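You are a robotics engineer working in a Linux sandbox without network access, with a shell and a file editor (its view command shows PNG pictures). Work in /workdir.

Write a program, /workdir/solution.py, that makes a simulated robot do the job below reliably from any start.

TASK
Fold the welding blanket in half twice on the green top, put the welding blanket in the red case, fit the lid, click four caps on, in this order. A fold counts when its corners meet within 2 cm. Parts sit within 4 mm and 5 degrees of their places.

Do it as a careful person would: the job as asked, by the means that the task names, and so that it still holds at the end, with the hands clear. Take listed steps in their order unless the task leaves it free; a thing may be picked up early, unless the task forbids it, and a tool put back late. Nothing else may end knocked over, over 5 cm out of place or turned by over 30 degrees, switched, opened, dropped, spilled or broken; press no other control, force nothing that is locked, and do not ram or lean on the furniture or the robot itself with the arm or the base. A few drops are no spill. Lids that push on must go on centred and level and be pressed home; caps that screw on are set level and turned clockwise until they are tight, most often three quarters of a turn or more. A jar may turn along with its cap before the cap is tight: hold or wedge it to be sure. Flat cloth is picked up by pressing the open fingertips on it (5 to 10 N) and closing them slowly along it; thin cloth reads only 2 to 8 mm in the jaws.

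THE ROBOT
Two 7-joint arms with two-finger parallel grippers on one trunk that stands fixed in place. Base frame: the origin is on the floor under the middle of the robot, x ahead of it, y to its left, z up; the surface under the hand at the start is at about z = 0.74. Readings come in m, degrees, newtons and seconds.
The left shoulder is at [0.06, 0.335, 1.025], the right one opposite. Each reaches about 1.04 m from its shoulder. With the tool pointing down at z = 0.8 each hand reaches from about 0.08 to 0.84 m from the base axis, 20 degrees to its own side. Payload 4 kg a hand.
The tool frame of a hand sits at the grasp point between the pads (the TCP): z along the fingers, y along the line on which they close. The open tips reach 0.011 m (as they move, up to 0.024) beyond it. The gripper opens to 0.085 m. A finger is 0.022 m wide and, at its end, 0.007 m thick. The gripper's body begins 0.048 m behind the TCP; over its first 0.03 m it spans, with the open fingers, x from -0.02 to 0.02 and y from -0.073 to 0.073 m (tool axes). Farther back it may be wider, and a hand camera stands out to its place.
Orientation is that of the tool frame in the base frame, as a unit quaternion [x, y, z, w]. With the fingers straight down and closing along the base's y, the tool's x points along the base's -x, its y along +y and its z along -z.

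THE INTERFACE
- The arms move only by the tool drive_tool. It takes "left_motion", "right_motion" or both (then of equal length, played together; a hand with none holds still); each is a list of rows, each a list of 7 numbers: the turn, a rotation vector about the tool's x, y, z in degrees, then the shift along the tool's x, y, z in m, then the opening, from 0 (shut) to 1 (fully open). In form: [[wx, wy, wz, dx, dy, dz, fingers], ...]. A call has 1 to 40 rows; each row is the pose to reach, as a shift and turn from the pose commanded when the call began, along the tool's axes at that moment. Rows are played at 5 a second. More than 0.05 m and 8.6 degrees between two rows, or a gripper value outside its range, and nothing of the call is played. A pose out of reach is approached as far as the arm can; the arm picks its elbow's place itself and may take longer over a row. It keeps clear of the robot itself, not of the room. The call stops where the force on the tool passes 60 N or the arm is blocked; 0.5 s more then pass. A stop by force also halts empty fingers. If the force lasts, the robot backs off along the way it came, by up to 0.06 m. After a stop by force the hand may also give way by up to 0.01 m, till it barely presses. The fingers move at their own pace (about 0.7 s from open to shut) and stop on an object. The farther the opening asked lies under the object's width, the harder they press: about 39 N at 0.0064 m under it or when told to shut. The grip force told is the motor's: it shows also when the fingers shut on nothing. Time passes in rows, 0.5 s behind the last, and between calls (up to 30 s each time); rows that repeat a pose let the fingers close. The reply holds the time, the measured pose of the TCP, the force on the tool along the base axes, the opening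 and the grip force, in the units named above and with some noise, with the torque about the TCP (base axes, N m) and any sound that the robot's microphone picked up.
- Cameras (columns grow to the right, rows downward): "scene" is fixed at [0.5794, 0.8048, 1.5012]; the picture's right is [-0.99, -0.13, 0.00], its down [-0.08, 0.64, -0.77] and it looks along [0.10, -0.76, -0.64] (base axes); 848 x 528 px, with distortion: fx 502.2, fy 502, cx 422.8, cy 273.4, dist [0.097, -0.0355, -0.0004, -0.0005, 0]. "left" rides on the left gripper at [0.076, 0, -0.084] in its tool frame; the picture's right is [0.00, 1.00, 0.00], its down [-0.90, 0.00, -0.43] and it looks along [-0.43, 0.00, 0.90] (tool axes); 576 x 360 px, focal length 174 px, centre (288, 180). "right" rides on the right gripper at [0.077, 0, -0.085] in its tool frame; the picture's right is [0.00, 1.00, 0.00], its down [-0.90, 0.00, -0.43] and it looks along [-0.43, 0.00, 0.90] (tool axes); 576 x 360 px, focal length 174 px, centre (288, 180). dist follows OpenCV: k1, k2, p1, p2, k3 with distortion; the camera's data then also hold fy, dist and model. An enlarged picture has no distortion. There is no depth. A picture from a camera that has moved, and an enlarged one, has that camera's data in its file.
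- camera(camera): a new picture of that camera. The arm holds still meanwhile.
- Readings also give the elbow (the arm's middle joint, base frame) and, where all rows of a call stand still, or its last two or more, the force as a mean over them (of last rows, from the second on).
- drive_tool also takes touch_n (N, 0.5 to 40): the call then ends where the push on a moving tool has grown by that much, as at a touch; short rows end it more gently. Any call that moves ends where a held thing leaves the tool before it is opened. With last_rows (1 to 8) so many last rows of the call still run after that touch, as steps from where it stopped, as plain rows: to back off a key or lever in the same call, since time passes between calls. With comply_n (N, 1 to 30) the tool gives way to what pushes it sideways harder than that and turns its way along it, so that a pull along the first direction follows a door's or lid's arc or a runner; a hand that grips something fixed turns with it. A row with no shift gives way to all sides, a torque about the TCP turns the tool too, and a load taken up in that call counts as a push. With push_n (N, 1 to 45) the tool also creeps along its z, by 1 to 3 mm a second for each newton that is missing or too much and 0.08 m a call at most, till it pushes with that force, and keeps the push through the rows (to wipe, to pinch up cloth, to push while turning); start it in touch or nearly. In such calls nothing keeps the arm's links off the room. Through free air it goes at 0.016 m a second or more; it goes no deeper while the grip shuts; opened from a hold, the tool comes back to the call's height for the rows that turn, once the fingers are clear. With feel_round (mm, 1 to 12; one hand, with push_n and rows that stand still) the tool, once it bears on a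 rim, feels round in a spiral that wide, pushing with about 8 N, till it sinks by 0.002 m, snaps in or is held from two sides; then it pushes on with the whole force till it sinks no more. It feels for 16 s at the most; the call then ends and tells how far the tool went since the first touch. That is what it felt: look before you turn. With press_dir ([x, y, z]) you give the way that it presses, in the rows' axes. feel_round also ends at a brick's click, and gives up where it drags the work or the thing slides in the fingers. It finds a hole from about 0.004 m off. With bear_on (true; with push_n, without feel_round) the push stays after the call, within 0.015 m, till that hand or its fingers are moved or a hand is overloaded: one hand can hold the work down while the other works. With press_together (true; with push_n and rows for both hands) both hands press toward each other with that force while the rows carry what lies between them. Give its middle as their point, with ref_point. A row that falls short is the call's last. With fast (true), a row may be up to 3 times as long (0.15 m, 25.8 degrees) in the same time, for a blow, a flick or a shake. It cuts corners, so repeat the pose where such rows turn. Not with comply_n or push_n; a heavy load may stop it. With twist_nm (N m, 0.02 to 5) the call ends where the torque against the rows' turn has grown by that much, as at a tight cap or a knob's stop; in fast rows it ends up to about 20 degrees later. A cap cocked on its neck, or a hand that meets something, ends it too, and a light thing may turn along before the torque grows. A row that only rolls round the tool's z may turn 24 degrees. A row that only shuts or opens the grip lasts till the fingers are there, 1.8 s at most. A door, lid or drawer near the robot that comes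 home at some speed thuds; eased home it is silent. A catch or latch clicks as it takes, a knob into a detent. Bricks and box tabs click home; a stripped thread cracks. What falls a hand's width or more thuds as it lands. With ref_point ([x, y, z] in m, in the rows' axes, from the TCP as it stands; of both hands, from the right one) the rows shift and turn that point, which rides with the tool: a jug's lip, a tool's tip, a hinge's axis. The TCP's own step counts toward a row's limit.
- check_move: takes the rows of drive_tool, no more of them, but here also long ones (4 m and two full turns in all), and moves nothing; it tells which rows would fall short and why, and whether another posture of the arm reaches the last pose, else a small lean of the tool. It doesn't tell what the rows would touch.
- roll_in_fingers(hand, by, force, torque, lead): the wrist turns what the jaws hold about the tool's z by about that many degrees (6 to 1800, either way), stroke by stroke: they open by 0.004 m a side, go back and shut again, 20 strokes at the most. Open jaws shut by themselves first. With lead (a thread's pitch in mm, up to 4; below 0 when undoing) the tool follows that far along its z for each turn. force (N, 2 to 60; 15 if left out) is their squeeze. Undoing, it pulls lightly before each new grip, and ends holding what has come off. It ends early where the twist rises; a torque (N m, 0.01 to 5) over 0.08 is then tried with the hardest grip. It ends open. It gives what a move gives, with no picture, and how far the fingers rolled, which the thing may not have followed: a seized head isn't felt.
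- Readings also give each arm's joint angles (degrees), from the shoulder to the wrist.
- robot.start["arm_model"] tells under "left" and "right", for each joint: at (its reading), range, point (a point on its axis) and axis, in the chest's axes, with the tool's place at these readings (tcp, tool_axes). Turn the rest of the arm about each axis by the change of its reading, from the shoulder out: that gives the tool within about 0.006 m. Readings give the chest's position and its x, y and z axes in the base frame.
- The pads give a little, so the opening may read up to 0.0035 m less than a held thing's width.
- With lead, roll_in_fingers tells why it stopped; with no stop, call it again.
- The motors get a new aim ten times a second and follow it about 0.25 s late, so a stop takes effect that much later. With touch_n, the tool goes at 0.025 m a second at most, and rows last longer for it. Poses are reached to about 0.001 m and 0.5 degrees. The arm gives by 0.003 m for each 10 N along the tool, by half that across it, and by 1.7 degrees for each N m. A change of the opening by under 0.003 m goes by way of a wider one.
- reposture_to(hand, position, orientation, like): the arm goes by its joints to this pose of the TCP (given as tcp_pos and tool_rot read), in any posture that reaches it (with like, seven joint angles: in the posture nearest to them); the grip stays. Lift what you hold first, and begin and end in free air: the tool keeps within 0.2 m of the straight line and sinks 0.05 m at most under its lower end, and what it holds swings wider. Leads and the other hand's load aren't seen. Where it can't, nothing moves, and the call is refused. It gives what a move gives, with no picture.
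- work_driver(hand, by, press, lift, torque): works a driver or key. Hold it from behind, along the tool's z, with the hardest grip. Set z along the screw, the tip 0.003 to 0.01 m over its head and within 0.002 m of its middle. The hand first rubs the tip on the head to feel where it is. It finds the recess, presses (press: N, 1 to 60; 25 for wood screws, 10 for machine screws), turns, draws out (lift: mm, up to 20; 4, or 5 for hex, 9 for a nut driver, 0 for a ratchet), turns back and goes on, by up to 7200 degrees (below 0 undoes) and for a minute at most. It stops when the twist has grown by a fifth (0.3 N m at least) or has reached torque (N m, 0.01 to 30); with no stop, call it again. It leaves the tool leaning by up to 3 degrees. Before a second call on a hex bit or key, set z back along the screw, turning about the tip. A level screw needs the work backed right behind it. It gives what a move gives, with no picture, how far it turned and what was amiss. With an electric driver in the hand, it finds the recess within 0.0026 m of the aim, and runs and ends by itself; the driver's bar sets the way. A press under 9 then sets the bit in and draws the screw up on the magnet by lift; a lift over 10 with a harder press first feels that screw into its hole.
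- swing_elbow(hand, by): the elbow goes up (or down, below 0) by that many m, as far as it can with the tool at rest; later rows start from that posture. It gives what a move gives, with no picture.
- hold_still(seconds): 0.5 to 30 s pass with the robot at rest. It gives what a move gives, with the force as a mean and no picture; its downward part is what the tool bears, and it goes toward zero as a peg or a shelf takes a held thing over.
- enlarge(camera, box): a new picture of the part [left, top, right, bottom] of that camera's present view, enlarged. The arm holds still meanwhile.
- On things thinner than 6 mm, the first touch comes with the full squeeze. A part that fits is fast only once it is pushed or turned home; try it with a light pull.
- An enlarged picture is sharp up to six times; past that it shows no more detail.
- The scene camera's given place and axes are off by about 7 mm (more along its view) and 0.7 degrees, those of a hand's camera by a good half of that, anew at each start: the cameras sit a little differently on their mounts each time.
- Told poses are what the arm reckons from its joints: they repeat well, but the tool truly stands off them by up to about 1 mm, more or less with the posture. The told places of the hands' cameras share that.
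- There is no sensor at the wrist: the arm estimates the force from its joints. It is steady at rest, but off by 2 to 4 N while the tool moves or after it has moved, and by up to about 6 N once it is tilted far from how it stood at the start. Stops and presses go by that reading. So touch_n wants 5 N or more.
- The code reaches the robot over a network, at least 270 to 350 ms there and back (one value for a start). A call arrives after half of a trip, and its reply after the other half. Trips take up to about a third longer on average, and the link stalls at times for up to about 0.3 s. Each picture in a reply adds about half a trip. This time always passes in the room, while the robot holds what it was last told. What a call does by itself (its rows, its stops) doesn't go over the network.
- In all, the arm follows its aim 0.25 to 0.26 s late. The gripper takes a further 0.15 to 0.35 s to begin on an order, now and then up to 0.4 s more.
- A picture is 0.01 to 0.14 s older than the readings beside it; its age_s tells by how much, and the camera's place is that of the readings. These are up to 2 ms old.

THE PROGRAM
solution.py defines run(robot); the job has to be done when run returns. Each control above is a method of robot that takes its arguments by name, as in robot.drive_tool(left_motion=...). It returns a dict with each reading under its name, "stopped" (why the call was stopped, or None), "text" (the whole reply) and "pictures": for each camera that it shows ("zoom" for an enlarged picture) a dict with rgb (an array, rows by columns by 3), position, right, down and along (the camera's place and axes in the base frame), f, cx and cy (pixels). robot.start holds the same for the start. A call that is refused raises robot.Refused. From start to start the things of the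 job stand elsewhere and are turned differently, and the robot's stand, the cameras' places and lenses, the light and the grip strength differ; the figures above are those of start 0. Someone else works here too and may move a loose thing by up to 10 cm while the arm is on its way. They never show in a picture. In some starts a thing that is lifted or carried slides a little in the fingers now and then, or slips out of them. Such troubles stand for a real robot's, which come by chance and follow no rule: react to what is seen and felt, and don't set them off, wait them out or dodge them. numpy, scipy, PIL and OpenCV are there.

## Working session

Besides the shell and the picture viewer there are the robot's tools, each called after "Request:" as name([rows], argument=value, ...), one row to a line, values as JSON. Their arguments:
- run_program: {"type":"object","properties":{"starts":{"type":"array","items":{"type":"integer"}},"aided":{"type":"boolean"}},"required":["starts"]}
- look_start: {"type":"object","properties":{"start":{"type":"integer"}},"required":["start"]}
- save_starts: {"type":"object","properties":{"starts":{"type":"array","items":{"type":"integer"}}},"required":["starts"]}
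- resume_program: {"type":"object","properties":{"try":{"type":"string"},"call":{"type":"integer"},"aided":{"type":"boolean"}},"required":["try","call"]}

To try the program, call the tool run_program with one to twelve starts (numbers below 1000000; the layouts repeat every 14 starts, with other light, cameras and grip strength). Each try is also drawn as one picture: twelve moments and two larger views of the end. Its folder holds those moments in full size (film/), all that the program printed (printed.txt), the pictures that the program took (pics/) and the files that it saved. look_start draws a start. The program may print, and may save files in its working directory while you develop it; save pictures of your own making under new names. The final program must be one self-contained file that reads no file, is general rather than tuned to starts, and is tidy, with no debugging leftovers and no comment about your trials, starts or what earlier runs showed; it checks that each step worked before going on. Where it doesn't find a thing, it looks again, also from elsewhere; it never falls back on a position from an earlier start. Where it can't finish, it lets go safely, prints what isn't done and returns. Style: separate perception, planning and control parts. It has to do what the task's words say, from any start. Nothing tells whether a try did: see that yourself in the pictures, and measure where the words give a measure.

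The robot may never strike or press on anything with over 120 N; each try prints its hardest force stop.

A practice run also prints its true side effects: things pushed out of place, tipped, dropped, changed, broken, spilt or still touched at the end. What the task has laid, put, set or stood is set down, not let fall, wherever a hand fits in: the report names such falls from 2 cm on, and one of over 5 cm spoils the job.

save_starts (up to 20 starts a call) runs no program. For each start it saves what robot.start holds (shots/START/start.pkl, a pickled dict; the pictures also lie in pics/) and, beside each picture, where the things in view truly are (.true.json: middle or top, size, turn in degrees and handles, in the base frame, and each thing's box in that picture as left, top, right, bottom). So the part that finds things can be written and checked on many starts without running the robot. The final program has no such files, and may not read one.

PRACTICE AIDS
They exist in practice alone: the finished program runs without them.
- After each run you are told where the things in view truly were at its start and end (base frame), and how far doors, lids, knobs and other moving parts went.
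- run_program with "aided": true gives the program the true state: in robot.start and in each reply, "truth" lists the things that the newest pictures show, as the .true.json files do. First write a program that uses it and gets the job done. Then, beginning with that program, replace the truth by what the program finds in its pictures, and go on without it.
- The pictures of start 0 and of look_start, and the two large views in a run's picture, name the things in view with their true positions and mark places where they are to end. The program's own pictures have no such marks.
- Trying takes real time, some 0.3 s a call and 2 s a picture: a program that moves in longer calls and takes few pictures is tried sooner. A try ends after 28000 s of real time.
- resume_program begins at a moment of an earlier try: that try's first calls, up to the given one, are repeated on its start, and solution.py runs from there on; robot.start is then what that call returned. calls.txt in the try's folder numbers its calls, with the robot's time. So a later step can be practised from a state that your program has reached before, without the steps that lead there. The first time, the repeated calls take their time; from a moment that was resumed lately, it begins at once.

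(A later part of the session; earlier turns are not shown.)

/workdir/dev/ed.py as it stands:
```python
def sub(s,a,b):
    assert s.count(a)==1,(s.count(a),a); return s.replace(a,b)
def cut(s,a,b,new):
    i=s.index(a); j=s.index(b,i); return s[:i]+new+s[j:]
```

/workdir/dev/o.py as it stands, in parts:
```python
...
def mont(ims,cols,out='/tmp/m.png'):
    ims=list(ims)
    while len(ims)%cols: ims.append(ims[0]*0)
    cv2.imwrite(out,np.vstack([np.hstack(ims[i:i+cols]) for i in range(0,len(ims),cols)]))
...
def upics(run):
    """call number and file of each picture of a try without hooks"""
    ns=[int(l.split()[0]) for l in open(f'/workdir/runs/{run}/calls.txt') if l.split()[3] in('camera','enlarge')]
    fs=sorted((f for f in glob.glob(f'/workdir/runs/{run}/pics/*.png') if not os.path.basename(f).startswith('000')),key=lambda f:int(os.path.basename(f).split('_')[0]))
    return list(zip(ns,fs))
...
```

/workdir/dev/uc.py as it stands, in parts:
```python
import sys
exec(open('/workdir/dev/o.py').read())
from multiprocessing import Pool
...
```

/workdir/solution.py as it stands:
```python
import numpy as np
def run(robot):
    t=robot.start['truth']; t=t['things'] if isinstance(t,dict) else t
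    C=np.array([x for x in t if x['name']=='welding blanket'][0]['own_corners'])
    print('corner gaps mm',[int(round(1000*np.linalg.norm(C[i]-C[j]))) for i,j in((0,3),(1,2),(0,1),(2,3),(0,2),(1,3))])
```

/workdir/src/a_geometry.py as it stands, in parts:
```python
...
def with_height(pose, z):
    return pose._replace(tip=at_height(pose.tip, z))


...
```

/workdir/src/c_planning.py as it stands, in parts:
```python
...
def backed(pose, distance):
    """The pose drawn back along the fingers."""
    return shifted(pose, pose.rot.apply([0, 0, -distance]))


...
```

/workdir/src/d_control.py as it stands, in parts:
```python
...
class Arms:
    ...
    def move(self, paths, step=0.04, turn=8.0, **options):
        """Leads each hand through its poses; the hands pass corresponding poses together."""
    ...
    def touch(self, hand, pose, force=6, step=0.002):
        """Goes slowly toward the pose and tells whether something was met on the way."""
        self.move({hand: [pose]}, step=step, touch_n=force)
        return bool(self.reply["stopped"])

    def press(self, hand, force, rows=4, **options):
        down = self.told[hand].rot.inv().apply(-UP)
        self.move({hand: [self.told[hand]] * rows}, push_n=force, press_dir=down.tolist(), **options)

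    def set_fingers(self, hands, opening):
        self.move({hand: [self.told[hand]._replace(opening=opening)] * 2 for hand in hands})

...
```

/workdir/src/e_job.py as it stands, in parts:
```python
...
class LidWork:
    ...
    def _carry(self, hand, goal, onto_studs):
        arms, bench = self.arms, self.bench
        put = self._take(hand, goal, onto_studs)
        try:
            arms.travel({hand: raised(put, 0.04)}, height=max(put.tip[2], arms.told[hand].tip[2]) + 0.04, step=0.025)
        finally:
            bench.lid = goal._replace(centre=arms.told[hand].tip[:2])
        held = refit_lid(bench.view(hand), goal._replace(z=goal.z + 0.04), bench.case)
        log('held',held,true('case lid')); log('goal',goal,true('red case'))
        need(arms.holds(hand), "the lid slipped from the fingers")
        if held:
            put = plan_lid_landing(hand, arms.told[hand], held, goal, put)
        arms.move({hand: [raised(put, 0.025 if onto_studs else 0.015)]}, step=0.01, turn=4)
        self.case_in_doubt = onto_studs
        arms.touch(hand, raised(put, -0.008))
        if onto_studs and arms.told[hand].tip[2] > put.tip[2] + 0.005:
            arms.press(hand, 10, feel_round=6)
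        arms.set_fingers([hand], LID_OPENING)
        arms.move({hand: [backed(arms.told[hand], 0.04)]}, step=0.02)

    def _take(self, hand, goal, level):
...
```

```bash
cd /workdir && cat > /tmp/e.py <<'E'
import sys; sys.path.insert(0,'dev')
from ed import *
s=open('src/e_job.py').read()
s=sub(s,'''        if onto_studs and arms.told[hand].tip[2] > put.tip[2] + 0.005:
            arms.press(hand, 10, feel_round=6)
        arms.set_fingers([hand], LID_OPENING)
        arms.move({hand: [backed(arms.told[hand], 0.04)]}, step=0.02)
''','''        if onto_studs:
            self._work_down(hand, put.tip[2])
        arms.set_fingers([hand], LID_OPENING)
        arms.move({hand: [backed(arms.told[hand], 0.04)]}, step=0.02)

    def _work_down(self, hand, z):
        """Eases down a lid that has caught on the studs: first straight, then feeling round."""
        arms = self.arms
        if arms.told[hand].tip[2] > z + 0.005:
            arms.touch(hand, with_height(arms.told[hand], z - 0.008), 10)
        if arms.told[hand].tip[2] > z + 0.005:
            arms.press(hand, 10, feel_round=6)
''')
open('src/e_job.py','w').write(s)
E
python3 /tmp/e.py; python3 dev/final.py; sed -n 1,420p solution.py
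```

```text
leftovers []
1886 lines; long: []
"""Fold the welding blanket twice, lay it in the red case, fit the lid and click four caps on.

The file has five parts: geometry, perception, planning, control, and the job that joins them.
Lengths are in metres, angles in degrees, places in the robot's base frame.
"""
from collections import namedtuple
from contextlib import contextmanager

import cv2
import numpy as np
from scipy import ndimage
from scipy.optimize import least_squares
from scipy.spatial import cKDTree
from scipy.spatial.transform import Rotation

# ======================================================================================
# Geometry
# ======================================================================================

LEFT, RIGHT = HANDS = ("left", "right")
SIDE = {LEFT: 1, RIGHT: -1}
UP = np.array([0.0, 0.0, 1.0])
SHOULDER = {hand: np.array([0.06, 0.335 * SIDE[hand], 1.025]) for hand in HANDS}
UPPER_ARM, FOREARM, WRIST_TO_TIP = 0.4208, 0.3143, 0.3325
LEAST_SPAN = 0.26
TCP_TO_TIP = 0.023
FULL_OPENING = 0.085
TABLE_Z = 0.74

# A hand's pose: where its shut fingertips are, its orientation and its opening (None keeps it).
Pose = namedtuple("Pose", "tip rot opening", defaults=[None])


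def vec(*numbers):
    return np.array(numbers, float)


def at_height(point, z):
    return vec(point[0], point[1], z)


def length(vector):
    return np.linalg.norm(vector, axis=-1)


def wrap(angle, period=360):
    return (angle + period / 2) % period - period / 2


def bearing(vector):
    return np.degrees(np.arctan2(vector[1], vector[0]))


def spin(points, angle):
    """Plane points turned anticlockwise about the origin."""
    cos, sin = np.cos(np.radians(angle)), np.sin(np.radians(angle))
    return np.asarray(points, float) @ np.array([[cos, sin], [-sin, cos]])


def about(axis, angle):
    return Rotation.from_euler(axis, angle, degrees=True)


def angle_between(rot, other):
    return np.degrees((rot.inv() * other).magnitude())


def tilt(heading, lean):
    """The turn that leans downward fingers toward a heading."""
    return about("z", heading) * about("y", -lean) * about("z", -heading)


def aim(heading, lean=0.0, roll=0.0):
    """Fingers down and the camera toward the heading; then leaned that way, then rolled."""
    return about("z", heading) * about("y", -lean) * about("x", 180) * about("z", roll)


def shifted(pose, shift):
    return pose._replace(tip=pose.tip + shift)


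def raised(pose, height):
    return shifted(pose, height * UP)


def with_height(pose, z):
    return pose._replace(tip=at_height(pose.tip, z))


def azimuth(hand, point):
    return bearing(point[:2] - SHOULDER[hand][:2])


def arm_span(hand, pose):
    """The distance from the shoulder to the wrist."""
    return length(pose.tip - pose.rot.apply([0, 0, WRIST_TO_TIP]) - SHOULDER[hand])


def reaches(hand, pose, spare=0.01):
    return arm_span(hand, pose) < UPPER_ARM + FOREARM - spare


def within_reach(hand, pose):
    """The pose, leaned away from the shoulder no more than reaching it needs."""
    for lean in range(60):
        leaned = pose._replace(rot=tilt(azimuth(hand, pose.tip), lean) * pose.rot)
        if reaches(hand, leaned):
            break
    return leaned


def joint_angles(hand, pose, wrist_bend):
    """An elbow-up posture for the pose, with the wrist bent down (1) or up (-1)."""
    mirror = np.diag([1.0, SIDE[hand], 1.0])
    axes = mirror @ pose.rot.as_matrix() @ mirror
    span = mirror @ pose.tip - WRIST_TO_TIP * axes[:, 2] - SHOULDER[LEFT]
    reach = min(length(span), UPPER_ARM + FOREARM - 0.001)
    ahead = span / length(span)
    above = (UP - ahead * ahead[2]) / length(UP - ahead * ahead[2])
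    aside = Rotation.from_rotvec(-15 * ahead, degrees=True).apply(above)
    cos = (UPPER_ARM ** 2 + reach ** 2 - FOREARM ** 2) / (2 * UPPER_ARM * reach)
    upper = cos * ahead + np.sqrt(1 - cos ** 2) * aside
    fore = (reach * ahead - UPPER_ARM * upper) / FOREARM
    hinge = np.cross(upper, fore) / length(np.cross(upper, fore))
    upper_axes, fore_axes = (np.stack([np.cross(hinge, z), hinge, z], 1) for z in (upper, fore))
    j1, j2, j3 = Rotation.from_matrix(upper_axes).as_euler("ZYZ", degrees=True)
    j5, j6, j7 = Rotation.from_matrix(fore_axes.T @ axes).as_euler("ZYZ", degrees=True)
    wrist = (j5, j6, j7 + 180) if wrist_bend > 0 else (j5 + 180, -j6, j7)
    return [float(wrap(angle)) for angle in (-j1, j2, j3, np.degrees(np.arccos(upper @ fore)), *wrist)]


def lean_and_heading(hand, pose):
    """An orientation as a lean (rotation vector) and a heading that the last joint can roll to."""
    fingers = pose.rot.apply([0, 0, 1])
    axis = np.cross(-UP, fingers)
    lean = axis * np.arctan2(length(axis), -fingers[2]) / max(length(axis), 1e-9)
    heading = bearing((Rotation.from_rotvec(-lean) * pose.rot).apply([1, 0, 0]))
    neutral = azimuth(hand, pose.tip) - 10 * SIDE[hand]
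    return lean, neutral + wrap(heading - neutral)


def wrist_roll(hand, point, heading):
    """How far the last joint is from the middle of its range, the fingers pointing down."""
    return abs(wrap(heading - azimuth(hand, point) + 10 * SIDE[hand]))


# ======================================================================================
# Perception
# ======================================================================================

BLANKET_SIDE = 0.397
# A crease stands up a little, and so looks longer than it is.
CREASE_SIDE = 0.407
CLOTH_Z = TABLE_Z + 0.001
RIM_Z = TABLE_Z + 0.0495
SEATED_LID_Z = TABLE_Z + 0.0558
STUD_TOP_Z = TABLE_Z + 0.067
PLATE_HALF, PLATE_THICKNESS, HANDLE_HEIGHT = 0.128, 0.0035, 0.033
EAR_REACH, EAR_HALF = 0.153, 0.017
STUDS = np.array([[0.06, 0.14], [-0.06, 0.14], [0.06, -0.14], [-0.06, -0.14]])
HANDLE_HALVES = (0.052, 0.009)
CAP_RADIUS, CAP_HEIGHT, CAP_CHAMFER = 0.011, 0.016, 0.0023
TOP_COLOUR = (102, 116, 88)
CIRCLE = np.array([spin([1, 0], angle) for angle in range(0, 360, 3)])

# The top face of the lid or of the case's rim. Its yaw is that of the sides that bear the ears.
Plate = namedtuple("Plate", "centre yaw z tilt", defaults=[Rotation.identity()])
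# The blanket as it lies: its depth and width, the near and the far corner on each hand's side,
# and the sides of the least rectangle round it.
Sheet = namedtuple("Sheet", "centre size near far bounds")
# A cap: its place, the height of what it rests on, and the way that its open end faces.
Cap = namedtuple("Cap", "place z mouth", defaults=[TABLE_Z, -UP])


class View:
    """A hand camera's picture, sorted by colour, with the camera's place and colour cast corrected."""

    def __init__(self, picture, hand_pose, finger_gap, mount, gains):
        self.raw = np.asarray(picture["rgb"], np.float32)
        self.focal, self.middle = picture["f"], vec(picture["cx"], picture["cy"]) - 0.5
        self.told_origin = vec(*picture["position"])
        self.told_axes = np.array([picture[axis] for axis in ("right", "down", "along")], float).T
        self.correct(mount)
        self.clear = self._beside_fingers(hand_pose, finger_gap)
        self.balance(gains)

    def correct(self, mount):
        """Takes the mount's error: a turn and a shift in the camera's axes, and the wrist's lean in the base's."""
        turn, lean = Rotation.from_rotvec([mount[:3], mount[6:]]).as_matrix()
        self.axes = lean @ self.told_axes @ turn
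        self.origin = self.told_origin + self.told_axes @ mount[3:6]

    def balance(self, gains):
        """Takes the factors for the three colours, and sorts the pixels anew."""
        self.rgb = self.raw * np.float32(gains)
        smooth = cv2.GaussianBlur(self.rgb, (0, 0), 0.8) + 4
        self.light = smooth.max(2)
        self.redness = np.log(smooth[..., 0] / smooth[..., 1])
        self.yellowness = np.log(smooth[..., 1] / smooth[..., 2])
        self.green = self.clear & (self.redness < 0.02) & (self.yellowness > 0.1) & (self.light > 40)
        self.red = self.clear & (self.redness > 0.42) & (self.yellowness < 0.5 * self.redness)
        self.orange = self.clear & (self.redness > 0.3) & ~self.red & (self.light > 60)

    def _beside_fingers(self, pose, gap):
        half = gap / 2
        flank = np.array([[0.011, half + 0.008, 0.001], [0.013, half + 0.011, -0.03],
                          [0.019, 0.9 * half + 0.034, -0.05], [0.02, 0.4 * half + 0.058, -0.078], [0.02, 0.08, -0.12]])
        outline = self.pixels(pose.tip + pose.rot.apply(np.vstack([flank, flank[::-1] * [1, -1, 1]])))
        hand = cv2.fillPoly(np.zeros(self.raw.shape[:2], np.uint8), [np.round(outline).astype(np.int32)], 1)
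        return cv2.dilate(hand, np.ones((9, 9), np.uint8)) == 0

    def pixels(self, points):
        local = (np.asarray(points) - self.origin) @ self.axes
        return local[..., :2] / np.maximum(local[..., 2:], 1e-3) * self.focal + self.middle

    def rays(self, pixels):
        return (np.asarray(pixels, float) - self.middle) / self.focal @ self.axes[:, :2].T + self.axes[:, 2]

    def on_plane(self, pixels, z):
        return ray_hits(self.origin, self.rays(pixels), z)

    def plane_map(self, z):
        rows, columns = np.indices(self.rgb.shape[:2])
        return self.on_plane(np.stack([columns, rows], -1), z)

    def at(self, image, places, z):
        """The image's values at places (x, y) of the height z; zero outside the picture."""
        places = np.asarray(places, float)
        return sample(image, self.pixels(np.concatenate([places, np.full_like(places[..., :1], z)], -1)))

    def border(self, inside, outside):
        """Pixels, to a fraction, where one region borders on another, and the way out at each."""
        contours, _ = cv2.findContours(inside.astype(np.uint8), cv2.RETR_LIST, cv2.CHAIN_APPROX_NONE)
        pixels = np.vstack([np.zeros((0, 2)), *[contour[:, 0] for contour in contours]])
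        soft = cv2.GaussianBlur(inside.astype(np.float32), (0, 0), 1.5)
        out = -np.stack([sample(slope, pixels) for slope in np.gradient(soft)[::-1]], -1)
        out /= length(out)[:, None] + 1e-9
        real = (sample(outside, pixels + 4 * out) > 0.5) & (sample(inside, pixels - 2 * out) > 0.5)
        pixels, out = pixels[real], out[real]
        steps = np.arange(-2.25, 3.5, 0.5)
        line = pixels[:, None] + steps[:, None] * out[:, None]
        colours = np.stack([sample(self.rgb[..., channel], line) for channel in range(3)], -1)
        colours -= colours[:, -1:].copy()
        share = (colours * colours[:, :1]).sum(2) / ((colours[:, :1] ** 2).sum(2) + 1e-6)
        return pixels + (0.5 * share.clip(0, 1).sum(1, keepdims=True) - 2.5) * out, out

    def outline(self, inside, outside, z):
        """The border of a flat region at the height z, as places and outward directions."""
        pixels, out = self.border(inside, outside)
        places = self.on_plane(pixels, z)
        normals = spin(self.on_plane(pixels + spin(out, 90), z) - places, 90)
        return places, normals / (length(normals)[:, None] + 1e-12)


def ray_hits(origin, rays, z):
    """The x and y at which downward rays pass the height z."""
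    return origin[:2] + rays[..., :2] * (z - origin[2]) / np.minimum(rays[..., 2:], -1e-3)


def sample(image, pixels):
    return ndimage.map_coordinates(np.asarray(image, np.float32), [pixels[..., 1], pixels[..., 0]], order=1)


def largest_part(mask):
    labels, count = ndimage.label(ndimage.binary_opening(mask))
    return labels == 1 + np.argmax(np.bincount(labels.ravel())[1:]) if count else np.zeros_like(mask)


def hull_of(mask):
    hull = np.zeros(mask.shape, np.uint8)
    if mask.any():
        cv2.fillConvexPoly(hull, cv2.convexHull(cv2.findNonZero(mask.astype(np.uint8))), 1)
    return hull > 0


def hull_area(points):
    return cv2.contourArea(cv2.convexHull(np.asarray(points, np.float32)))


def filled(view, mask):
    """The region with what it encloses, alone or together with the fingers."""
    return ndimage.binary_fill_holes(mask | (hull_of(mask) & ~view.clear)) & view.clear & ~view.green


def on_table(view):
    """The part of the picture that the green top spans."""
    labels, _ = ndimage.label(ndimage.binary_opening(view.green, iterations=2))
    return hull_of((labels > 0) & (np.bincount(labels.ravel())[labels] > 300))


def colour_gains(view):
    """The factors that give the green top its usual colour in this camera's pictures."""
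    greenish = view.clear & (view.redness < 0.12) & (view.yellowness - view.redness > 0.22) & (view.light > 30)
    top = largest_part(greenish)
    return TOP_COLOUR / np.median(view.raw[top], axis=0) if top.sum() > 2000 else np.ones(3)


def calibrate(views):
    """The mount error of each hand's camera: the one that makes all its views of the flat
    blanket agree on the outline. Also gives the disagreement that is left."""
    shots = [(hand, view, *view.border(largest_part(view.orange & on_table(view)), view.green))
             for hand in HANDS for view in views[hand]]
    shots = [(HANDS.index(hand), view, pixels[::2], out[::2]) for hand, view, pixels, out in shots if len(pixels) > 50]

    def outlines(mounts):
        for index, view, _, _ in shots:
            view.correct(mounts.reshape(2, -1)[index])
        return [view.on_plane(pixels, CLOTH_Z) for _, view, pixels, _ in shots]

    def gaps(mounts, first, second, normals):
        places = np.vstack(outlines(mounts))
        return np.concatenate([((places[first] - places[second]) * normals[second]).sum(1), 0.3 * mounts])

    mounts = np.zeros(18)
    for radius in (0.025, 0.008, 0.004):
        places = outlines(mounts)
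        offsets = np.cumsum([0] + [len(part) for part in places])
        normals = np.vstack([spin(view.on_plane(pixels + spin(out, 90), CLOTH_Z) - part, 90)
                             for (_, view, pixels, out), part in zip(shots, places)])
        normals /= length(normals)[:, None]
        pairs = []
        for j in range(1, len(shots)):
            distance, nearest = cKDTree(places[j]).query(np.vstack(places[:j]))
            alike = (distance < radius) & ((normals[:offsets[j]] * normals[offsets[j] + nearest]).sum(1) > 0.9)
            pairs.append([np.flatnonzero(alike), offsets[j] + nearest[alike]])
        fit = least_squares(gaps, mounts, loss="soft_l1", f_scale=radius / 8, x_scale=0.004,
                            args=(*np.hstack(pairs), normals))
        mounts = fit.x
    places = outlines(mounts)
    misfit = max(np.percentile(cKDTree(np.vstack(places[:i] + places[i + 1:])).query(part)[0], 80)
                 for i, part in enumerate(places))
    return dict(zip(HANDS, mounts.reshape(2, -1))), misfit


def find_table_edge(views):
    """The x of the top's near edge."""
    places = []
    for view in views:
        beyond = view.clear & ~ndimage.binary_dilation(on_table(view))
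        points, normals = view.outline(view.green, beyond, TABLE_Z)
        places.extend(points[(normals[:, 0] < -0.95) & (length(points - view.origin[:2]) < 0.25), 0])
    return np.median(places) if len(places) > 50 else None


def cloth_outline(view, edge):
    """Places on the blanket's outline, also where it stands out over the floor."""
    ahead = view.plane_map(CLOTH_Z)[..., 0] - edge
    floor = view.clear & (ahead < 0.002)
    cloth = view.orange & ~floor
    lying = largest_part(cloth & on_table(view) & (ahead < 0.5))
    if lying.any() and floor.any():
        least_redness = 0.35 * np.median(view.redness[lying]) + 0.65 * np.percentile(view.redness[floor], 75)
        cloth |= floor & (view.redness > least_redness)
    region = ndimage.binary_propagation(lying, mask=ndimage.binary_opening(cloth, np.ones((4, 4))))
    region = ndimage.binary_fill_holes(region)
    return view.outline(region, view.green | (floor & ~region), CLOTH_Z)[0]


def corner_of(outline, heading):
    """The square corner of the outline that points toward the heading."""
    local = spin(outline, 45 - heading)
    close = local[length(local - local[np.argmax(local.sum(1))]) < 0.018]
    return spin(np.percentile(close, 80, axis=0), heading - 45)


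def near_corner(view, hand, edge):
    """The blanket's corner nearest to the robot on the hand's side, or None."""
    outline = cloth_outline(view, edge)
    return corner_of(outline, 135 * SIDE[hand]) if len(outline) > 50 else None


def find_tail(views, sheet, edge):
    """The corners of the held blanket's trailing side; None unless both are seen lying on the top."""
    tail = {hand: near_corner(view, hand, edge) for hand, view in views.items()}
    if any(corner is None or not 0 <= corner[0] - edge < 0.1 for corner in tail.values()):
        return None
    left, right = (tail[hand] - sheet.near[hand] for hand in HANDS)
    return tail if abs(left[1] - right[1]) < 0.03 and abs(left[0] - right[0]) < 0.06 and abs(left[1]) < 0.06 else None


def find_sheet(views, edge):
    """The blanket, each half of it taken from the view of the hand above; None if it is not seen."""
    middle = np.mean([view.origin[1] for view in views.values()])
    halves = {hand: cloth_outline(view, edge) for hand, view in views.items()}
    outline = np.vstack([half[SIDE[hand] * (half[:, 1] - middle) > -0.03] for hand, half in halves.items()])
    if len(outline) < 150:
        return None
    _, bounds, yaw = cv2.minAreaRect(outline.astype(np.float32))
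    near, far = ({hand: corner_of(outline, wrap(yaw, 90) + angle * SIDE[hand]) for hand in HANDS}
                 for angle in (135, 45))
    ahead = (far[LEFT] + far[RIGHT] - near[LEFT] - near[RIGHT]) / 2
    across = (near[LEFT] + far[LEFT] - near[RIGHT] - far[RIGHT]) / 2
    return Sheet(np.mean([*near.values(), *far.values()], 0), vec(length(ahead), length(across)), near, far, bounds)


def unrolled(sheet, sides, edge):
    """The sheet with corners that droop over the edge put where its sides' lengths would lay them."""
    near = dict(sheet.near)
    for hand in HANDS:
        side = near[hand] - sheet.far[hand]
        if near[hand][0] < edge:
            near[hand] = sheet.far[hand] + side * max(1.0, sides[hand] / length(side))
    depth = np.mean([length(near[hand] - sheet.far[hand]) for hand in HANDS])
    return sheet._replace(near=near, size=vec(depth, sheet.size[1]))


def layers_of(sheet):
    """1, 2 or 4 if the sheet has the outline of the blanket folded so; else None."""
    for layers, shape in {1: (1, 1), 2: (0.5, 1), 4: (0.5, 0.5)}.items():
        size = np.multiply(shape, BLANKET_SIDE)
        if np.abs(np.sort(sheet.size) - size).max() < 0.018 and (np.sort(sheet.bounds) - size).max() < 0.025:
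            return layers
    return None


def box_distance(points, half_sizes):
    beyond = np.abs(points) - half_sizes
    return length(np.maximum(beyond, 0)) + np.minimum(beyond.max(-1), 0)
```

```bash
cd /workdir && cp solution.py /tmp/sol_089.py; grep -n -i "start [0-9]\|trial\|debug\|truth\|open(\|earlier run\|TODO" solution.py
```

```text
(no output)
```

Request:
run_program(starts=[100,101,102,103,104,105,106,107,108,109,110,111], aided=false)

```text
start 100: the program ran to its end; ended at 632 s after 267 calls; force stops 0; side effects: none; picture: runs/089_start100/film.png
truly, at the start (base frame, m): welding blanket middle [0.723, -0.067, 0.741], its own corners [[0.513, 0.132, 0.741], [0.529, -0.269, 0.741], [0.926, -0.259, 0.741], [0.91, 0.141, 0.741]], 100% lying open; green top top [0.87, -0.05, 0.74], turned -90.0 degrees; blanket case top [0.715, -0.435, 0.744], turned -90.0 degrees; case lid middle [0.76, 0.354, 0.758], turned -6.0 degrees; black cap middle [0.563, 0.335, 0.748], turned 173.0 degrees; black cap middle [0.553, 0.262, 0.748], turned 1.0 degrees; black cap middle [0.534, 0.177, 0.748], turned -104.0 degrees; black cap middle [0.559, 0.464, 0.748], turned -56.0 degrees; red case middle [0.715, -0.435, 0.773], turned -90.0 degrees
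truly, at the end (base frame, m): green top top [0.87, -0.05, 0.74], turned -90.0 degrees; blanket case top [0.715, -0.435, 0.744], turned -90.0 degrees; case lid middle [0.717, -0.436, 0.81], turned -90.0 degrees; black cap middle [0.575, -0.375, 0.804], turned 117.0 degrees; black cap middle [0.855, -0.495, 0.804], turned -57.0 degrees; black cap middle [0.855, -0.375, 0.804], turned -136.0 degrees; black cap middle [0.575, -0.495, 0.804], turned -147.0 degrees; red case middle [0.715, -0.435, 0.773], turned -90.0 degrees
Trying to fit the lid: the load slipped from the fingers.
The job is done.

start 101: the program ran to its end; ended at 794 s after 332 calls; force stops 0; side effects: none; picture: runs/089_start101/film.png
truly, at the start (base frame, m): welding blanket middle [0.76, 0.0, 0.741], its own corners [[0.55, 0.2, 0.741], [0.563, -0.201, 0.741], [0.961, -0.194, 0.741], [0.948, 0.207, 0.741]], 100% lying open; green top top [0.87, 0.0, 0.74], turned -90.0 degrees; blanket case top [0.715, -0.385, 0.744], turned -90.0 degrees; case lid middle [0.761, 0.382, 0.758], turned -86.0 degrees; black cap middle [0.566, 0.231, 0.748], turned 158.0 degrees; black cap middle [0.544, 0.284, 0.748], turned 124.0 degrees; black cap middle [0.531, 0.501, 0.748], turned 142.0 degrees; black cap middle [0.568, 0.396, 0.748], turned -152.0 degrees; red case middle [0.715, -0.385, 0.773], turned -90.0 degrees
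truly, at the end (base frame, m): green top top [0.87, 0.0, 0.74], turned -90.0 degrees; blanket case top [0.715, -0.385, 0.744], turned -90.0 degrees; case lid middle [0.716, -0.385, 0.81], turned -90.0 degrees; black cap middle [0.855, -0.325, 0.804], turned 108.0 degrees; black cap middle [0.855, -0.445, 0.804], turned 66.0 degrees; black cap middle [0.575, -0.445, 0.804], turned -58.0 degrees; black cap middle [0.575, -0.325, 0.804], turned 136.0 degrees; red case middle [0.715, -0.385, 0.773], turned -90.0 degrees
Trying to click the caps on: the load slipped from the fingers.
Trying to click the caps on: the load slipped from the fingers.
The job is done.

start 102: the program ran to its end; ended at 763 s after 319 calls; force stops 0; side effects: none; picture: runs/089_start102/film.png
truly, at the start (base frame, m): welding blanket middle [0.741, -0.014, 0.741], its own corners [[0.522, 0.175, 0.741], [0.556, -0.225, 0.741], [0.953, -0.197, 0.741], [0.918, 0.202, 0.741]], 100% lying open; green top top [0.87, 0.0, 0.74], turned -90.0 degrees; blanket case top [0.715, -0.385, 0.744], turned -90.0 degrees; case lid middle [0.771, 0.431, 0.758], turned -90.0 degrees; black cap middle [0.571, 0.295, 0.748], turned 29.0 degrees; black cap middle [0.68, 0.226, 0.748], turned 118.0 degrees; black cap middle [0.583, 0.382, 0.748], turned -35.0 degrees; black cap middle [0.738, 0.247, 0.748], turned -61.0 degrees; red case middle [0.715, -0.385, 0.773], turned -90.0 degrees
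truly, at the end (base frame, m): green top top [0.87, 0.0, 0.74], turned -90.0 degrees; blanket case top [0.715, -0.385, 0.744], turned -90.0 degrees; case lid middle [0.716, -0.386, 0.81], turned -90.0 degrees; black cap middle [0.575, -0.445, 0.804], turned -31.0 degrees; black cap middle [0.855, -0.445, 0.804], turned 66.0 degrees; black cap middle [0.575, -0.325, 0.804], turned -101.0 degrees; black cap middle [0.855, -0.325, 0.804], turned -101.0 degrees; red case middle [0.715, -0.385, 0.773], turned -90.0 degrees
Trying to fit the lid: the load slipped from the fingers.
Trying to click the caps on: the load slipped from the fingers.
The job is done.

start 103: the program ran to its end; ended at 758 s after 319 calls; force stops 0; side effects: none; picture: runs/089_start103/film.png
truly, at the start (base frame, m): welding blanket middle [0.757, -0.017, 0.741], its own corners [[0.569, 0.203, 0.741], [0.543, -0.197, 0.741], [0.939, -0.23, 0.741], [0.965, 0.17, 0.741]], 100% lying open; green top top [0.87, 0.0, 0.74], turned -90.0 degrees; blanket case top [0.715, -0.385, 0.744], turned -90.0 degrees; case lid middle [0.757, 0.378, 0.758], turned -174.0 degrees; black cap middle [0.553, 0.28, 0.748], turned 63.0 degrees; black cap middle [0.581, 0.429, 0.748], turned 166.0 degrees; black cap middle [0.579, 0.328, 0.748], turned -141.0 degrees; black cap middle [0.587, 0.487, 0.748], turned 91.0 degrees; red case middle [0.715, -0.385, 0.773], turned -90.0 degrees
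truly, at the end (base frame, m): blanket case top [0.715, -0.385, 0.744], turned -90.0 degrees; case lid middle [0.716, -0.385, 0.81], turned -90.0 degrees; black cap middle [0.575, -0.445, 0.804], turned 92.0 degrees; black cap middle [0.575, -0.325, 0.804], turned 14.0 degrees; red case middle [0.715, -0.385, 0.773], turned -90.0 degrees
Trying to click the caps on: the load slipped from the fingers.
The job is done.

start 104: the program ran to its end; ended at 669 s after 279 calls; force stops 0; side effects: none; picture: runs/089_start104/film.png
truly, at the start (base frame, m): welding blanket middle [0.774, -0.01, 0.741], its own corners [[0.575, 0.201, 0.741], [0.569, -0.201, 0.741], [0.966, -0.214, 0.741], [0.973, 0.187, 0.741]], 100% lying open; green top top [0.87, 0.0, 0.74], turned -90.0 degrees; blanket case top [0.715, -0.385, 0.744], turned -90.0 degrees; case lid middle [0.767, 0.382, 0.758], turned 8.0 degrees; black cap middle [0.561, 0.417, 0.748], turned 135.0 degrees; black cap middle [0.552, 0.225, 0.748], turned -50.0 degrees; black cap middle [0.58, 0.365, 0.748], turned 39.0 degrees; black cap middle [0.543, 0.318, 0.748], turned -54.0 degrees; red case middle [0.715, -0.385, 0.773], turned -90.0 degrees
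truly, at the end (base frame, m): green top top [0.87, 0.0, 0.74], turned -90.0 degrees; blanket case top [0.715, -0.385, 0.744], turned -90.0 degrees; case lid middle [0.716, -0.386, 0.81], turned -90.0 degrees; black cap middle [0.575, -0.325, 0.804], turned 69.0 degrees; black cap middle [0.855, -0.445, 0.804], turned -112.0 degrees; black cap middle [0.575, -0.445, 0.804], turned -31.0 degrees; black cap middle [0.855, -0.325, 0.804], turned -104.0 degrees; red case middle [0.715, -0.385, 0.773], turned -90.0 degrees
The job is done.

start 105: the program ran to its end; ended at 651 s after 260 calls; force stops 0; side effects: none; picture: runs/089_start105/film.png
truly, at the start (base frame, m): welding blanket middle [0.776, 0.008, 0.741], its own corners [[0.571, 0.213, 0.741], [0.576, -0.189, 0.741], [0.974, -0.19, 0.741], [0.969, 0.211, 0.744]], 100% lying open; green top top [0.87, 0.0, 0.74], turned -90.0 degrees; blanket case top [0.715, -0.385, 0.744], turned -90.0 degrees; case lid middle [0.778, 0.442, 0.758], turned 169.0 degrees; black cap middle [0.568, 0.316, 0.748], turned -48.0 degrees; black cap middle [0.572, 0.364, 0.748], turned 37.0 degrees; black cap middle [0.613, 0.228, 0.748], turned -64.0 degrees; black cap middle [0.558, 0.452, 0.748], turned -134.0 degrees
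truly, at the end (base frame, m): green top top [0.87, 0.0, 0.74], turned -90.0 degrees; blanket case top [0.715, -0.385, 0.744], turned -90.0 degrees; case lid middle [0.716, -0.386, 0.81], turned -90.0 degrees; black cap middle [0.855, -0.445, 0.804], turned -113.0 degrees; black cap middle [0.575, -0.325, 0.804], turned -17.0 degrees; black cap middle [0.855, -0.325, 0.804], turned -103.0 degrees; black cap middle [0.575, -0.445, 0.804], turned 143.0 degrees; red case middle [0.715, -0.385, 0.773], turned -90.0 degrees
The job is done.

start 106: the program ran to its end; ended at 852 s after 359 calls; force stops 0; side effects: none; picture: runs/089_start106/film.png
truly, at the start (base frame, m): welding blanket middle [0.738, -0.114, 0.741], its own corners [[0.53, 0.087, 0.741], [0.542, -0.314, 0.741], [0.939, -0.309, 0.741], [0.927, 0.093, 0.741]], 100% lying open; green top top [0.87, -0.1, 0.74], turned -90.0 degrees; blanket case top [0.715, -0.485, 0.744], turned -90.0 degrees; case lid middle [0.765, 0.308, 0.758], turned -170.0 degrees; black cap middle [0.56, 0.137, 0.748], turned -68.0 degrees; black cap middle [0.554, 0.212, 0.748], turned 72.0 degrees; black cap middle [0.578, 0.337, 0.748], turned -155.0 degrees; black cap middle [0.541, 0.418, 0.748], turned -119.0 degrees; red case middle [0.715, -0.485, 0.773], turned -90.0 degrees
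truly, at the end (base frame, m): green top top [0.87, -0.1, 0.74], turned -90.0 degrees; blanket case top [0.715, -0.485, 0.744], turned -90.0 degrees; case lid middle [0.716, -0.485, 0.81], turned -90.0 degrees; black cap middle [0.855, -0.425, 0.804], turned 6.0 degrees; black cap middle [0.855, -0.545, 0.804], turned 28.0 degrees; black cap middle [0.575, -0.425, 0.804], turned 134.0 degrees; black cap middle [0.575, -0.545, 0.804], turned 149.0 degrees; red case middle [0.715, -0.485, 0.773], turned -90.0 degrees
Trying to click the caps on: the load slipped from the fingers.
Trying to click the caps on: the load slipped from the fingers.
Trying to click the caps on: the load slipped from the fingers.
The job is done.

start 107: the program ran to its end; ended at 430 s after 169 calls; force stops 0; side effects: none; picture: runs/089_start107/film.png
truly, at the start (base frame, m): welding blanket middle [0.76, 0.05, 0.741], its own corners [[0.55, 0.25, 0.741], [0.563, -0.151, 0.741], [0.961, -0.144, 0.741], [0.948, 0.257, 0.741]], 100% lying open; green top top [0.87, 0.05, 0.74], turned -90.0 degrees; blanket case top [0.715, -0.335, 0.744], turned -90.0 degrees; case lid middle [0.777, 0.445, 0.758], turned -91.0 degrees; black cap middle [0.696, 0.638, 0.748], turned -48.0 degrees; black cap middle [0.588, 0.351, 0.748], turned 152.0 degrees; black cap middle [0.525, 0.15, 0.748], turned 139.0 degrees; black cap middle [0.567, 0.479, 0.748], turned 111.0 degrees; red case middle [0.715, -0.335, 0.773], turned -90.0 degrees
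truly, at the end (base frame, m): welding blanket middle [0.692, 0.022, 0.752], its own corners [[0.639, -0.07, 0.747], [0.636, -0.063, 0.741], [0.636, -0.069, 0.742], [0.632, -0.061, 0.745]], 15% lying open; green top top [0.87, 0.05, 0.74], turned -90.0 degrees; blanket case top [0.715, -0.335, 0.744], turned -90.0 degrees; case lid middle [0.777, 0.445, 0.758], turned -91.0 degrees; black cap middle [0.696, 0.638, 0.748], turned -48.0 degrees; black cap middle [0.588, 0.351, 0.748], turned 152.0 degrees; black cap middle [0.57, 0.413, 0.748], turned 170.0 degrees; black cap middle [0.567, 0.479, 0.748], turned 111.0 degrees; red case middle [0.715, -0.335, 0.773], turned -90.0 degrees
Trying to put it in the case: the blanket slipped from the fingers.
Trying to put it in the case: the blanket does not lie as it should.
Trying to put it in the case: the blanket does not lie as it should.
Trying to put it in the case: the blanket does not lie as it should.
Trying to put it in the case: the blanket does not lie as it should.
Not done: put it in the case, fit the lid, click the caps on.

start 108: the program ran to its end; ended at 636 s after 257 calls; force stops 0; side effects: none; picture: runs/089_start108/film.png
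truly, at the start (base frame, m): welding blanket middle [0.722, -0.131, 0.741], its own corners [[0.513, 0.069, 0.741], [0.527, -0.332, 0.741], [0.924, -0.324, 0.741], [0.91, 0.076, 0.741]], 100% lying open; green top top [0.87, -0.1, 0.74], turned -90.0 degrees; blanket case top [0.715, -0.485, 0.744], turned -90.0 degrees; case lid middle [0.783, 0.316, 0.758], turned 90.0 degrees; black cap middle [0.542, 0.365, 0.748], turned -179.0 degrees; black cap middle [0.55, 0.167, 0.748], turned -93.0 degrees; black cap middle [0.558, 0.43, 0.748], turned 33.0 degrees; black cap middle [0.642, 0.144, 0.748], turned -12.0 degrees; red case middle [0.715, -0.485, 0.773], turned -90.0 degrees
truly, at the end (base frame, m): green top top [0.87, -0.1, 0.74], turned -90.0 degrees; blanket case top [0.715, -0.485, 0.744], turned -90.0 degrees; case lid middle [0.716, -0.486, 0.81], turned -90.0 degrees; black cap middle [0.575, -0.425, 0.804], turned 118.0 degrees; black cap middle [0.855, -0.545, 0.804], turned -151.0 degrees; black cap middle [0.575, -0.545, 0.804], turned -61.0 degrees; black cap middle [0.855, -0.425, 0.804], turned -58.0 degrees; red case middle [0.715, -0.485, 0.773], turned -90.0 degrees
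The job is done.

start 109: the program ran to its end; ended at 698 s after 276 calls; force stops 0; side effects: none; picture: runs/089_start109/film.png
truly, at the start (base frame, m): welding blanket middle [0.737, -0.022, 0.741], its own corners [[0.531, 0.181, 0.741], [0.539, -0.22, 0.741], [0.936, -0.219, 0.741], [0.929, 0.183, 0.741]], 100% lying open; green top top [0.87, 0.0, 0.74], turned -90.0 degrees; blanket case top [0.715, -0.385, 0.744], turned -90.0 degrees; case lid middle [0.736, 0.461, 0.758], turned -1.0 degrees; black cap middle [0.765, 0.249, 0.748], turned -90.0 degrees; black cap middle [0.575, 0.284, 0.748], turned -173.0 degrees; black cap middle [0.572, 0.336, 0.748], turned 79.0 degrees; black cap middle [0.567, 0.424, 0.748], turned 35.0 degrees
truly, at the end (base frame, m): blanket case top [0.712, -0.386, 0.744], turned -90.0 degrees; case lid middle [0.713, -0.386, 0.81], turned -90.0 degrees; black cap middle [0.852, -0.446, 0.804], turned -146.0 degrees; black cap middle [0.852, -0.326, 0.804], turned 137.0 degrees; black cap middle [0.572, -0.446, 0.804], turned 6.0 degrees; black cap middle [0.572, -0.326, 0.804], turned -33.0 degrees; red case middle [0.712, -0.386, 0.773], turned -90.0 degrees
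The job is done.

start 110: the program ran to its end; ended at 660 s after 269 calls; force stops 0; side effects: none; picture: runs/089_start110/film.png
truly, at the start (base frame, m): welding blanket middle [0.767, -0.128, 0.741], its own corners [[0.558, 0.073, 0.741], [0.571, -0.329, 0.741], [0.969, -0.322, 0.741], [0.956, 0.079, 0.741]], 100% lying open; green top top [0.87, -0.1, 0.74], turned -90.0 degrees; blanket case top [0.715, -0.485, 0.744], turned -90.0 degrees; case lid middle [0.774, 0.3, 0.758], turned -90.0 degrees; black cap middle [0.547, 0.131, 0.748], turned -64.0 degrees; black cap middle [0.671, 0.117, 0.748], turned 170.0 degrees; black cap middle [0.567, 0.279, 0.748], turned -137.0 degrees; black cap middle [0.585, 0.427, 0.748], turned 105.0 degrees; red case middle [0.715, -0.485, 0.773], turned -90.0 degrees
truly, at the end (base frame, m): green top top [0.87, -0.1, 0.74], turned -90.0 degrees; blanket case top [0.715, -0.485, 0.744], turned -90.0 degrees; case lid middle [0.716, -0.486, 0.81], turned -90.0 degrees; black cap middle [0.855, -0.425, 0.804], turned -114.0 degrees; black cap middle [0.855, -0.545, 0.804], turned 115.0 degrees; black cap middle [0.575, -0.425, 0.804], turned 157.0 degrees; black cap middle [0.575, -0.545, 0.804], turned 16.0 degrees; red case middle [0.715, -0.485, 0.773], turned -90.0 degrees
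The job is done.

start 111: the program ran to its end; ended at 824 s after 351 calls; force stops 0; side effects: none; picture: runs/089_start111/film.png
truly, at the start (base frame, m): welding blanket middle [0.742, -0.121, 0.741], its own corners [[0.523, 0.068, 0.741], [0.557, -0.332, 0.741], [0.954, -0.304, 0.741], [0.919, 0.095, 0.741]], 100% lying open; green top top [0.87, -0.1, 0.74], turned -90.0 degrees; blanket case top [0.715, -0.485, 0.744], turned -90.0 degrees; case lid middle [0.72, 0.346, 0.758], turned 8.0 degrees; black cap middle [0.623, 0.122, 0.748], turned -41.0 degrees; black cap middle [0.535, 0.306, 0.748], turned 129.0 degrees; black cap middle [0.528, 0.441, 0.748], turned -36.0 degrees; black cap middle [0.702, 0.142, 0.748], turned -118.0 degrees
truly, at the end (base frame, m): green top top [0.87, -0.1, 0.74], turned -90.0 degrees; blanket case top [0.715, -0.485, 0.744], turned -90.0 degrees; case lid middle [0.717, -0.486, 0.81], turned -90.0 degrees; black cap middle [0.855, -0.425, 0.804], turned -88.0 degrees; black cap middle [0.575, -0.545, 0.804], turned 53.0 degrees; black cap middle [0.575, -0.425, 0.804], turned -136.0 degrees; black cap middle [0.855, -0.545, 0.804], turned -67.0 degrees; red case middle [0.715, -0.485, 0.773], turned -90.0 degrees
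Trying to fit the lid: the load slipped from the fingers.
Trying to click the caps on: the load slipped from the fingers.
Trying to click the caps on: the load slipped from the fingers.
The job is done.
```

```bash
cd /workdir && sed -n 108,169p runs/089_start107/calls.txt | tr '\n' ';' | sed 's/ s drive_tool/d/g; s/ s camera/c/g; s/ s reposture_to/R/g'; echo; sed -n 155,175p runs/089_start109/calls.txt | tr '\n' ';' | sed 's/ s drive_tool/d/g; s/ s camera/c/g; s/ s reposture_to/R/g'; ls runs/089_start107/film; python3 - <<'E'
exec(open('/workdir/dev/o.py').read())
P=[(n,f) for n,f in upics('089_start107') if n>108][:14]
ims=[]
for n,f in P:
    im=cv2.imread(f)[:280,100:480].copy(); cv2.putText(im,f'{n} {f[-9:-4]}',(5,20),0,.7,(255,255,255),2); ims.append(im)
e=cv2.imread('runs/089_start103/film.png')[600:,:]
ims+=[cv2.resize(e[:,50:593],(380,280),interpolation=cv2.INTER_AREA),cv2.resize(e[:,690:1233],(380,280),interpolation=cv2.INTER_AREA)]
mont(ims,4)
E
```

```text
108 270.9d;109 276.2R;110 281.2R;111 283.2d;112 283.5c;113 284.1c;114 287.7d;115 291.2d;116 291.5c;117 295.4d;118 295.7c;119 296.3c;120 299.9d;121 303.5d;122 307.0d;123 310.7d;124 314.8d;125 315.2c;126 315.7c;127 322.2R;128 329.0R;129 329.4c;130 329.9c;131 332.5d;132 334.4d;133 337.0d;134 338.5d;135 342.4d;136 347.7d;137 349.1d;138 350.6d;139 355.0d;140 356.5d;141 360.9d;142 368.8R;143 370.8d;144 378.6R;145 380.4d;146 380.8c;147 384.7d;148 385.0c;149 385.5c;150 389.3d;151 392.8d;152 393.1c;153 396.9d;154 397.2c;155 397.7c;156 401.4d;157 404.8d;158 405.1c;159 409.1d;160 409.4c;161 409.9c;162 413.7d;163 417.2d;164 417.6c;165 421.4d;166 421.7c;167 422.3c;168 426.0d;169 429.5d;
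155 406.5d;156 406.8c;157 408.3d;158 411.1d;159 412.9d;160 431.0d;161 433.6d;162 434.9d;163 439.0d;164 439.4c;165 441.2d;166 441.5c;167 444.2d;168 445.2d;169 445.6c;170 448.6d;171 449.6d;172 450.0c;173 452.6d;174 456.4d;175 456.8c;00_0s.png
01_32s.png
02_52s.png
03_75s.png
04_97s.png
05_127s.png
06_154s.png
07_200s.png
08_243s.png
09_304s.png
10_361s.png
11_430s.png
```

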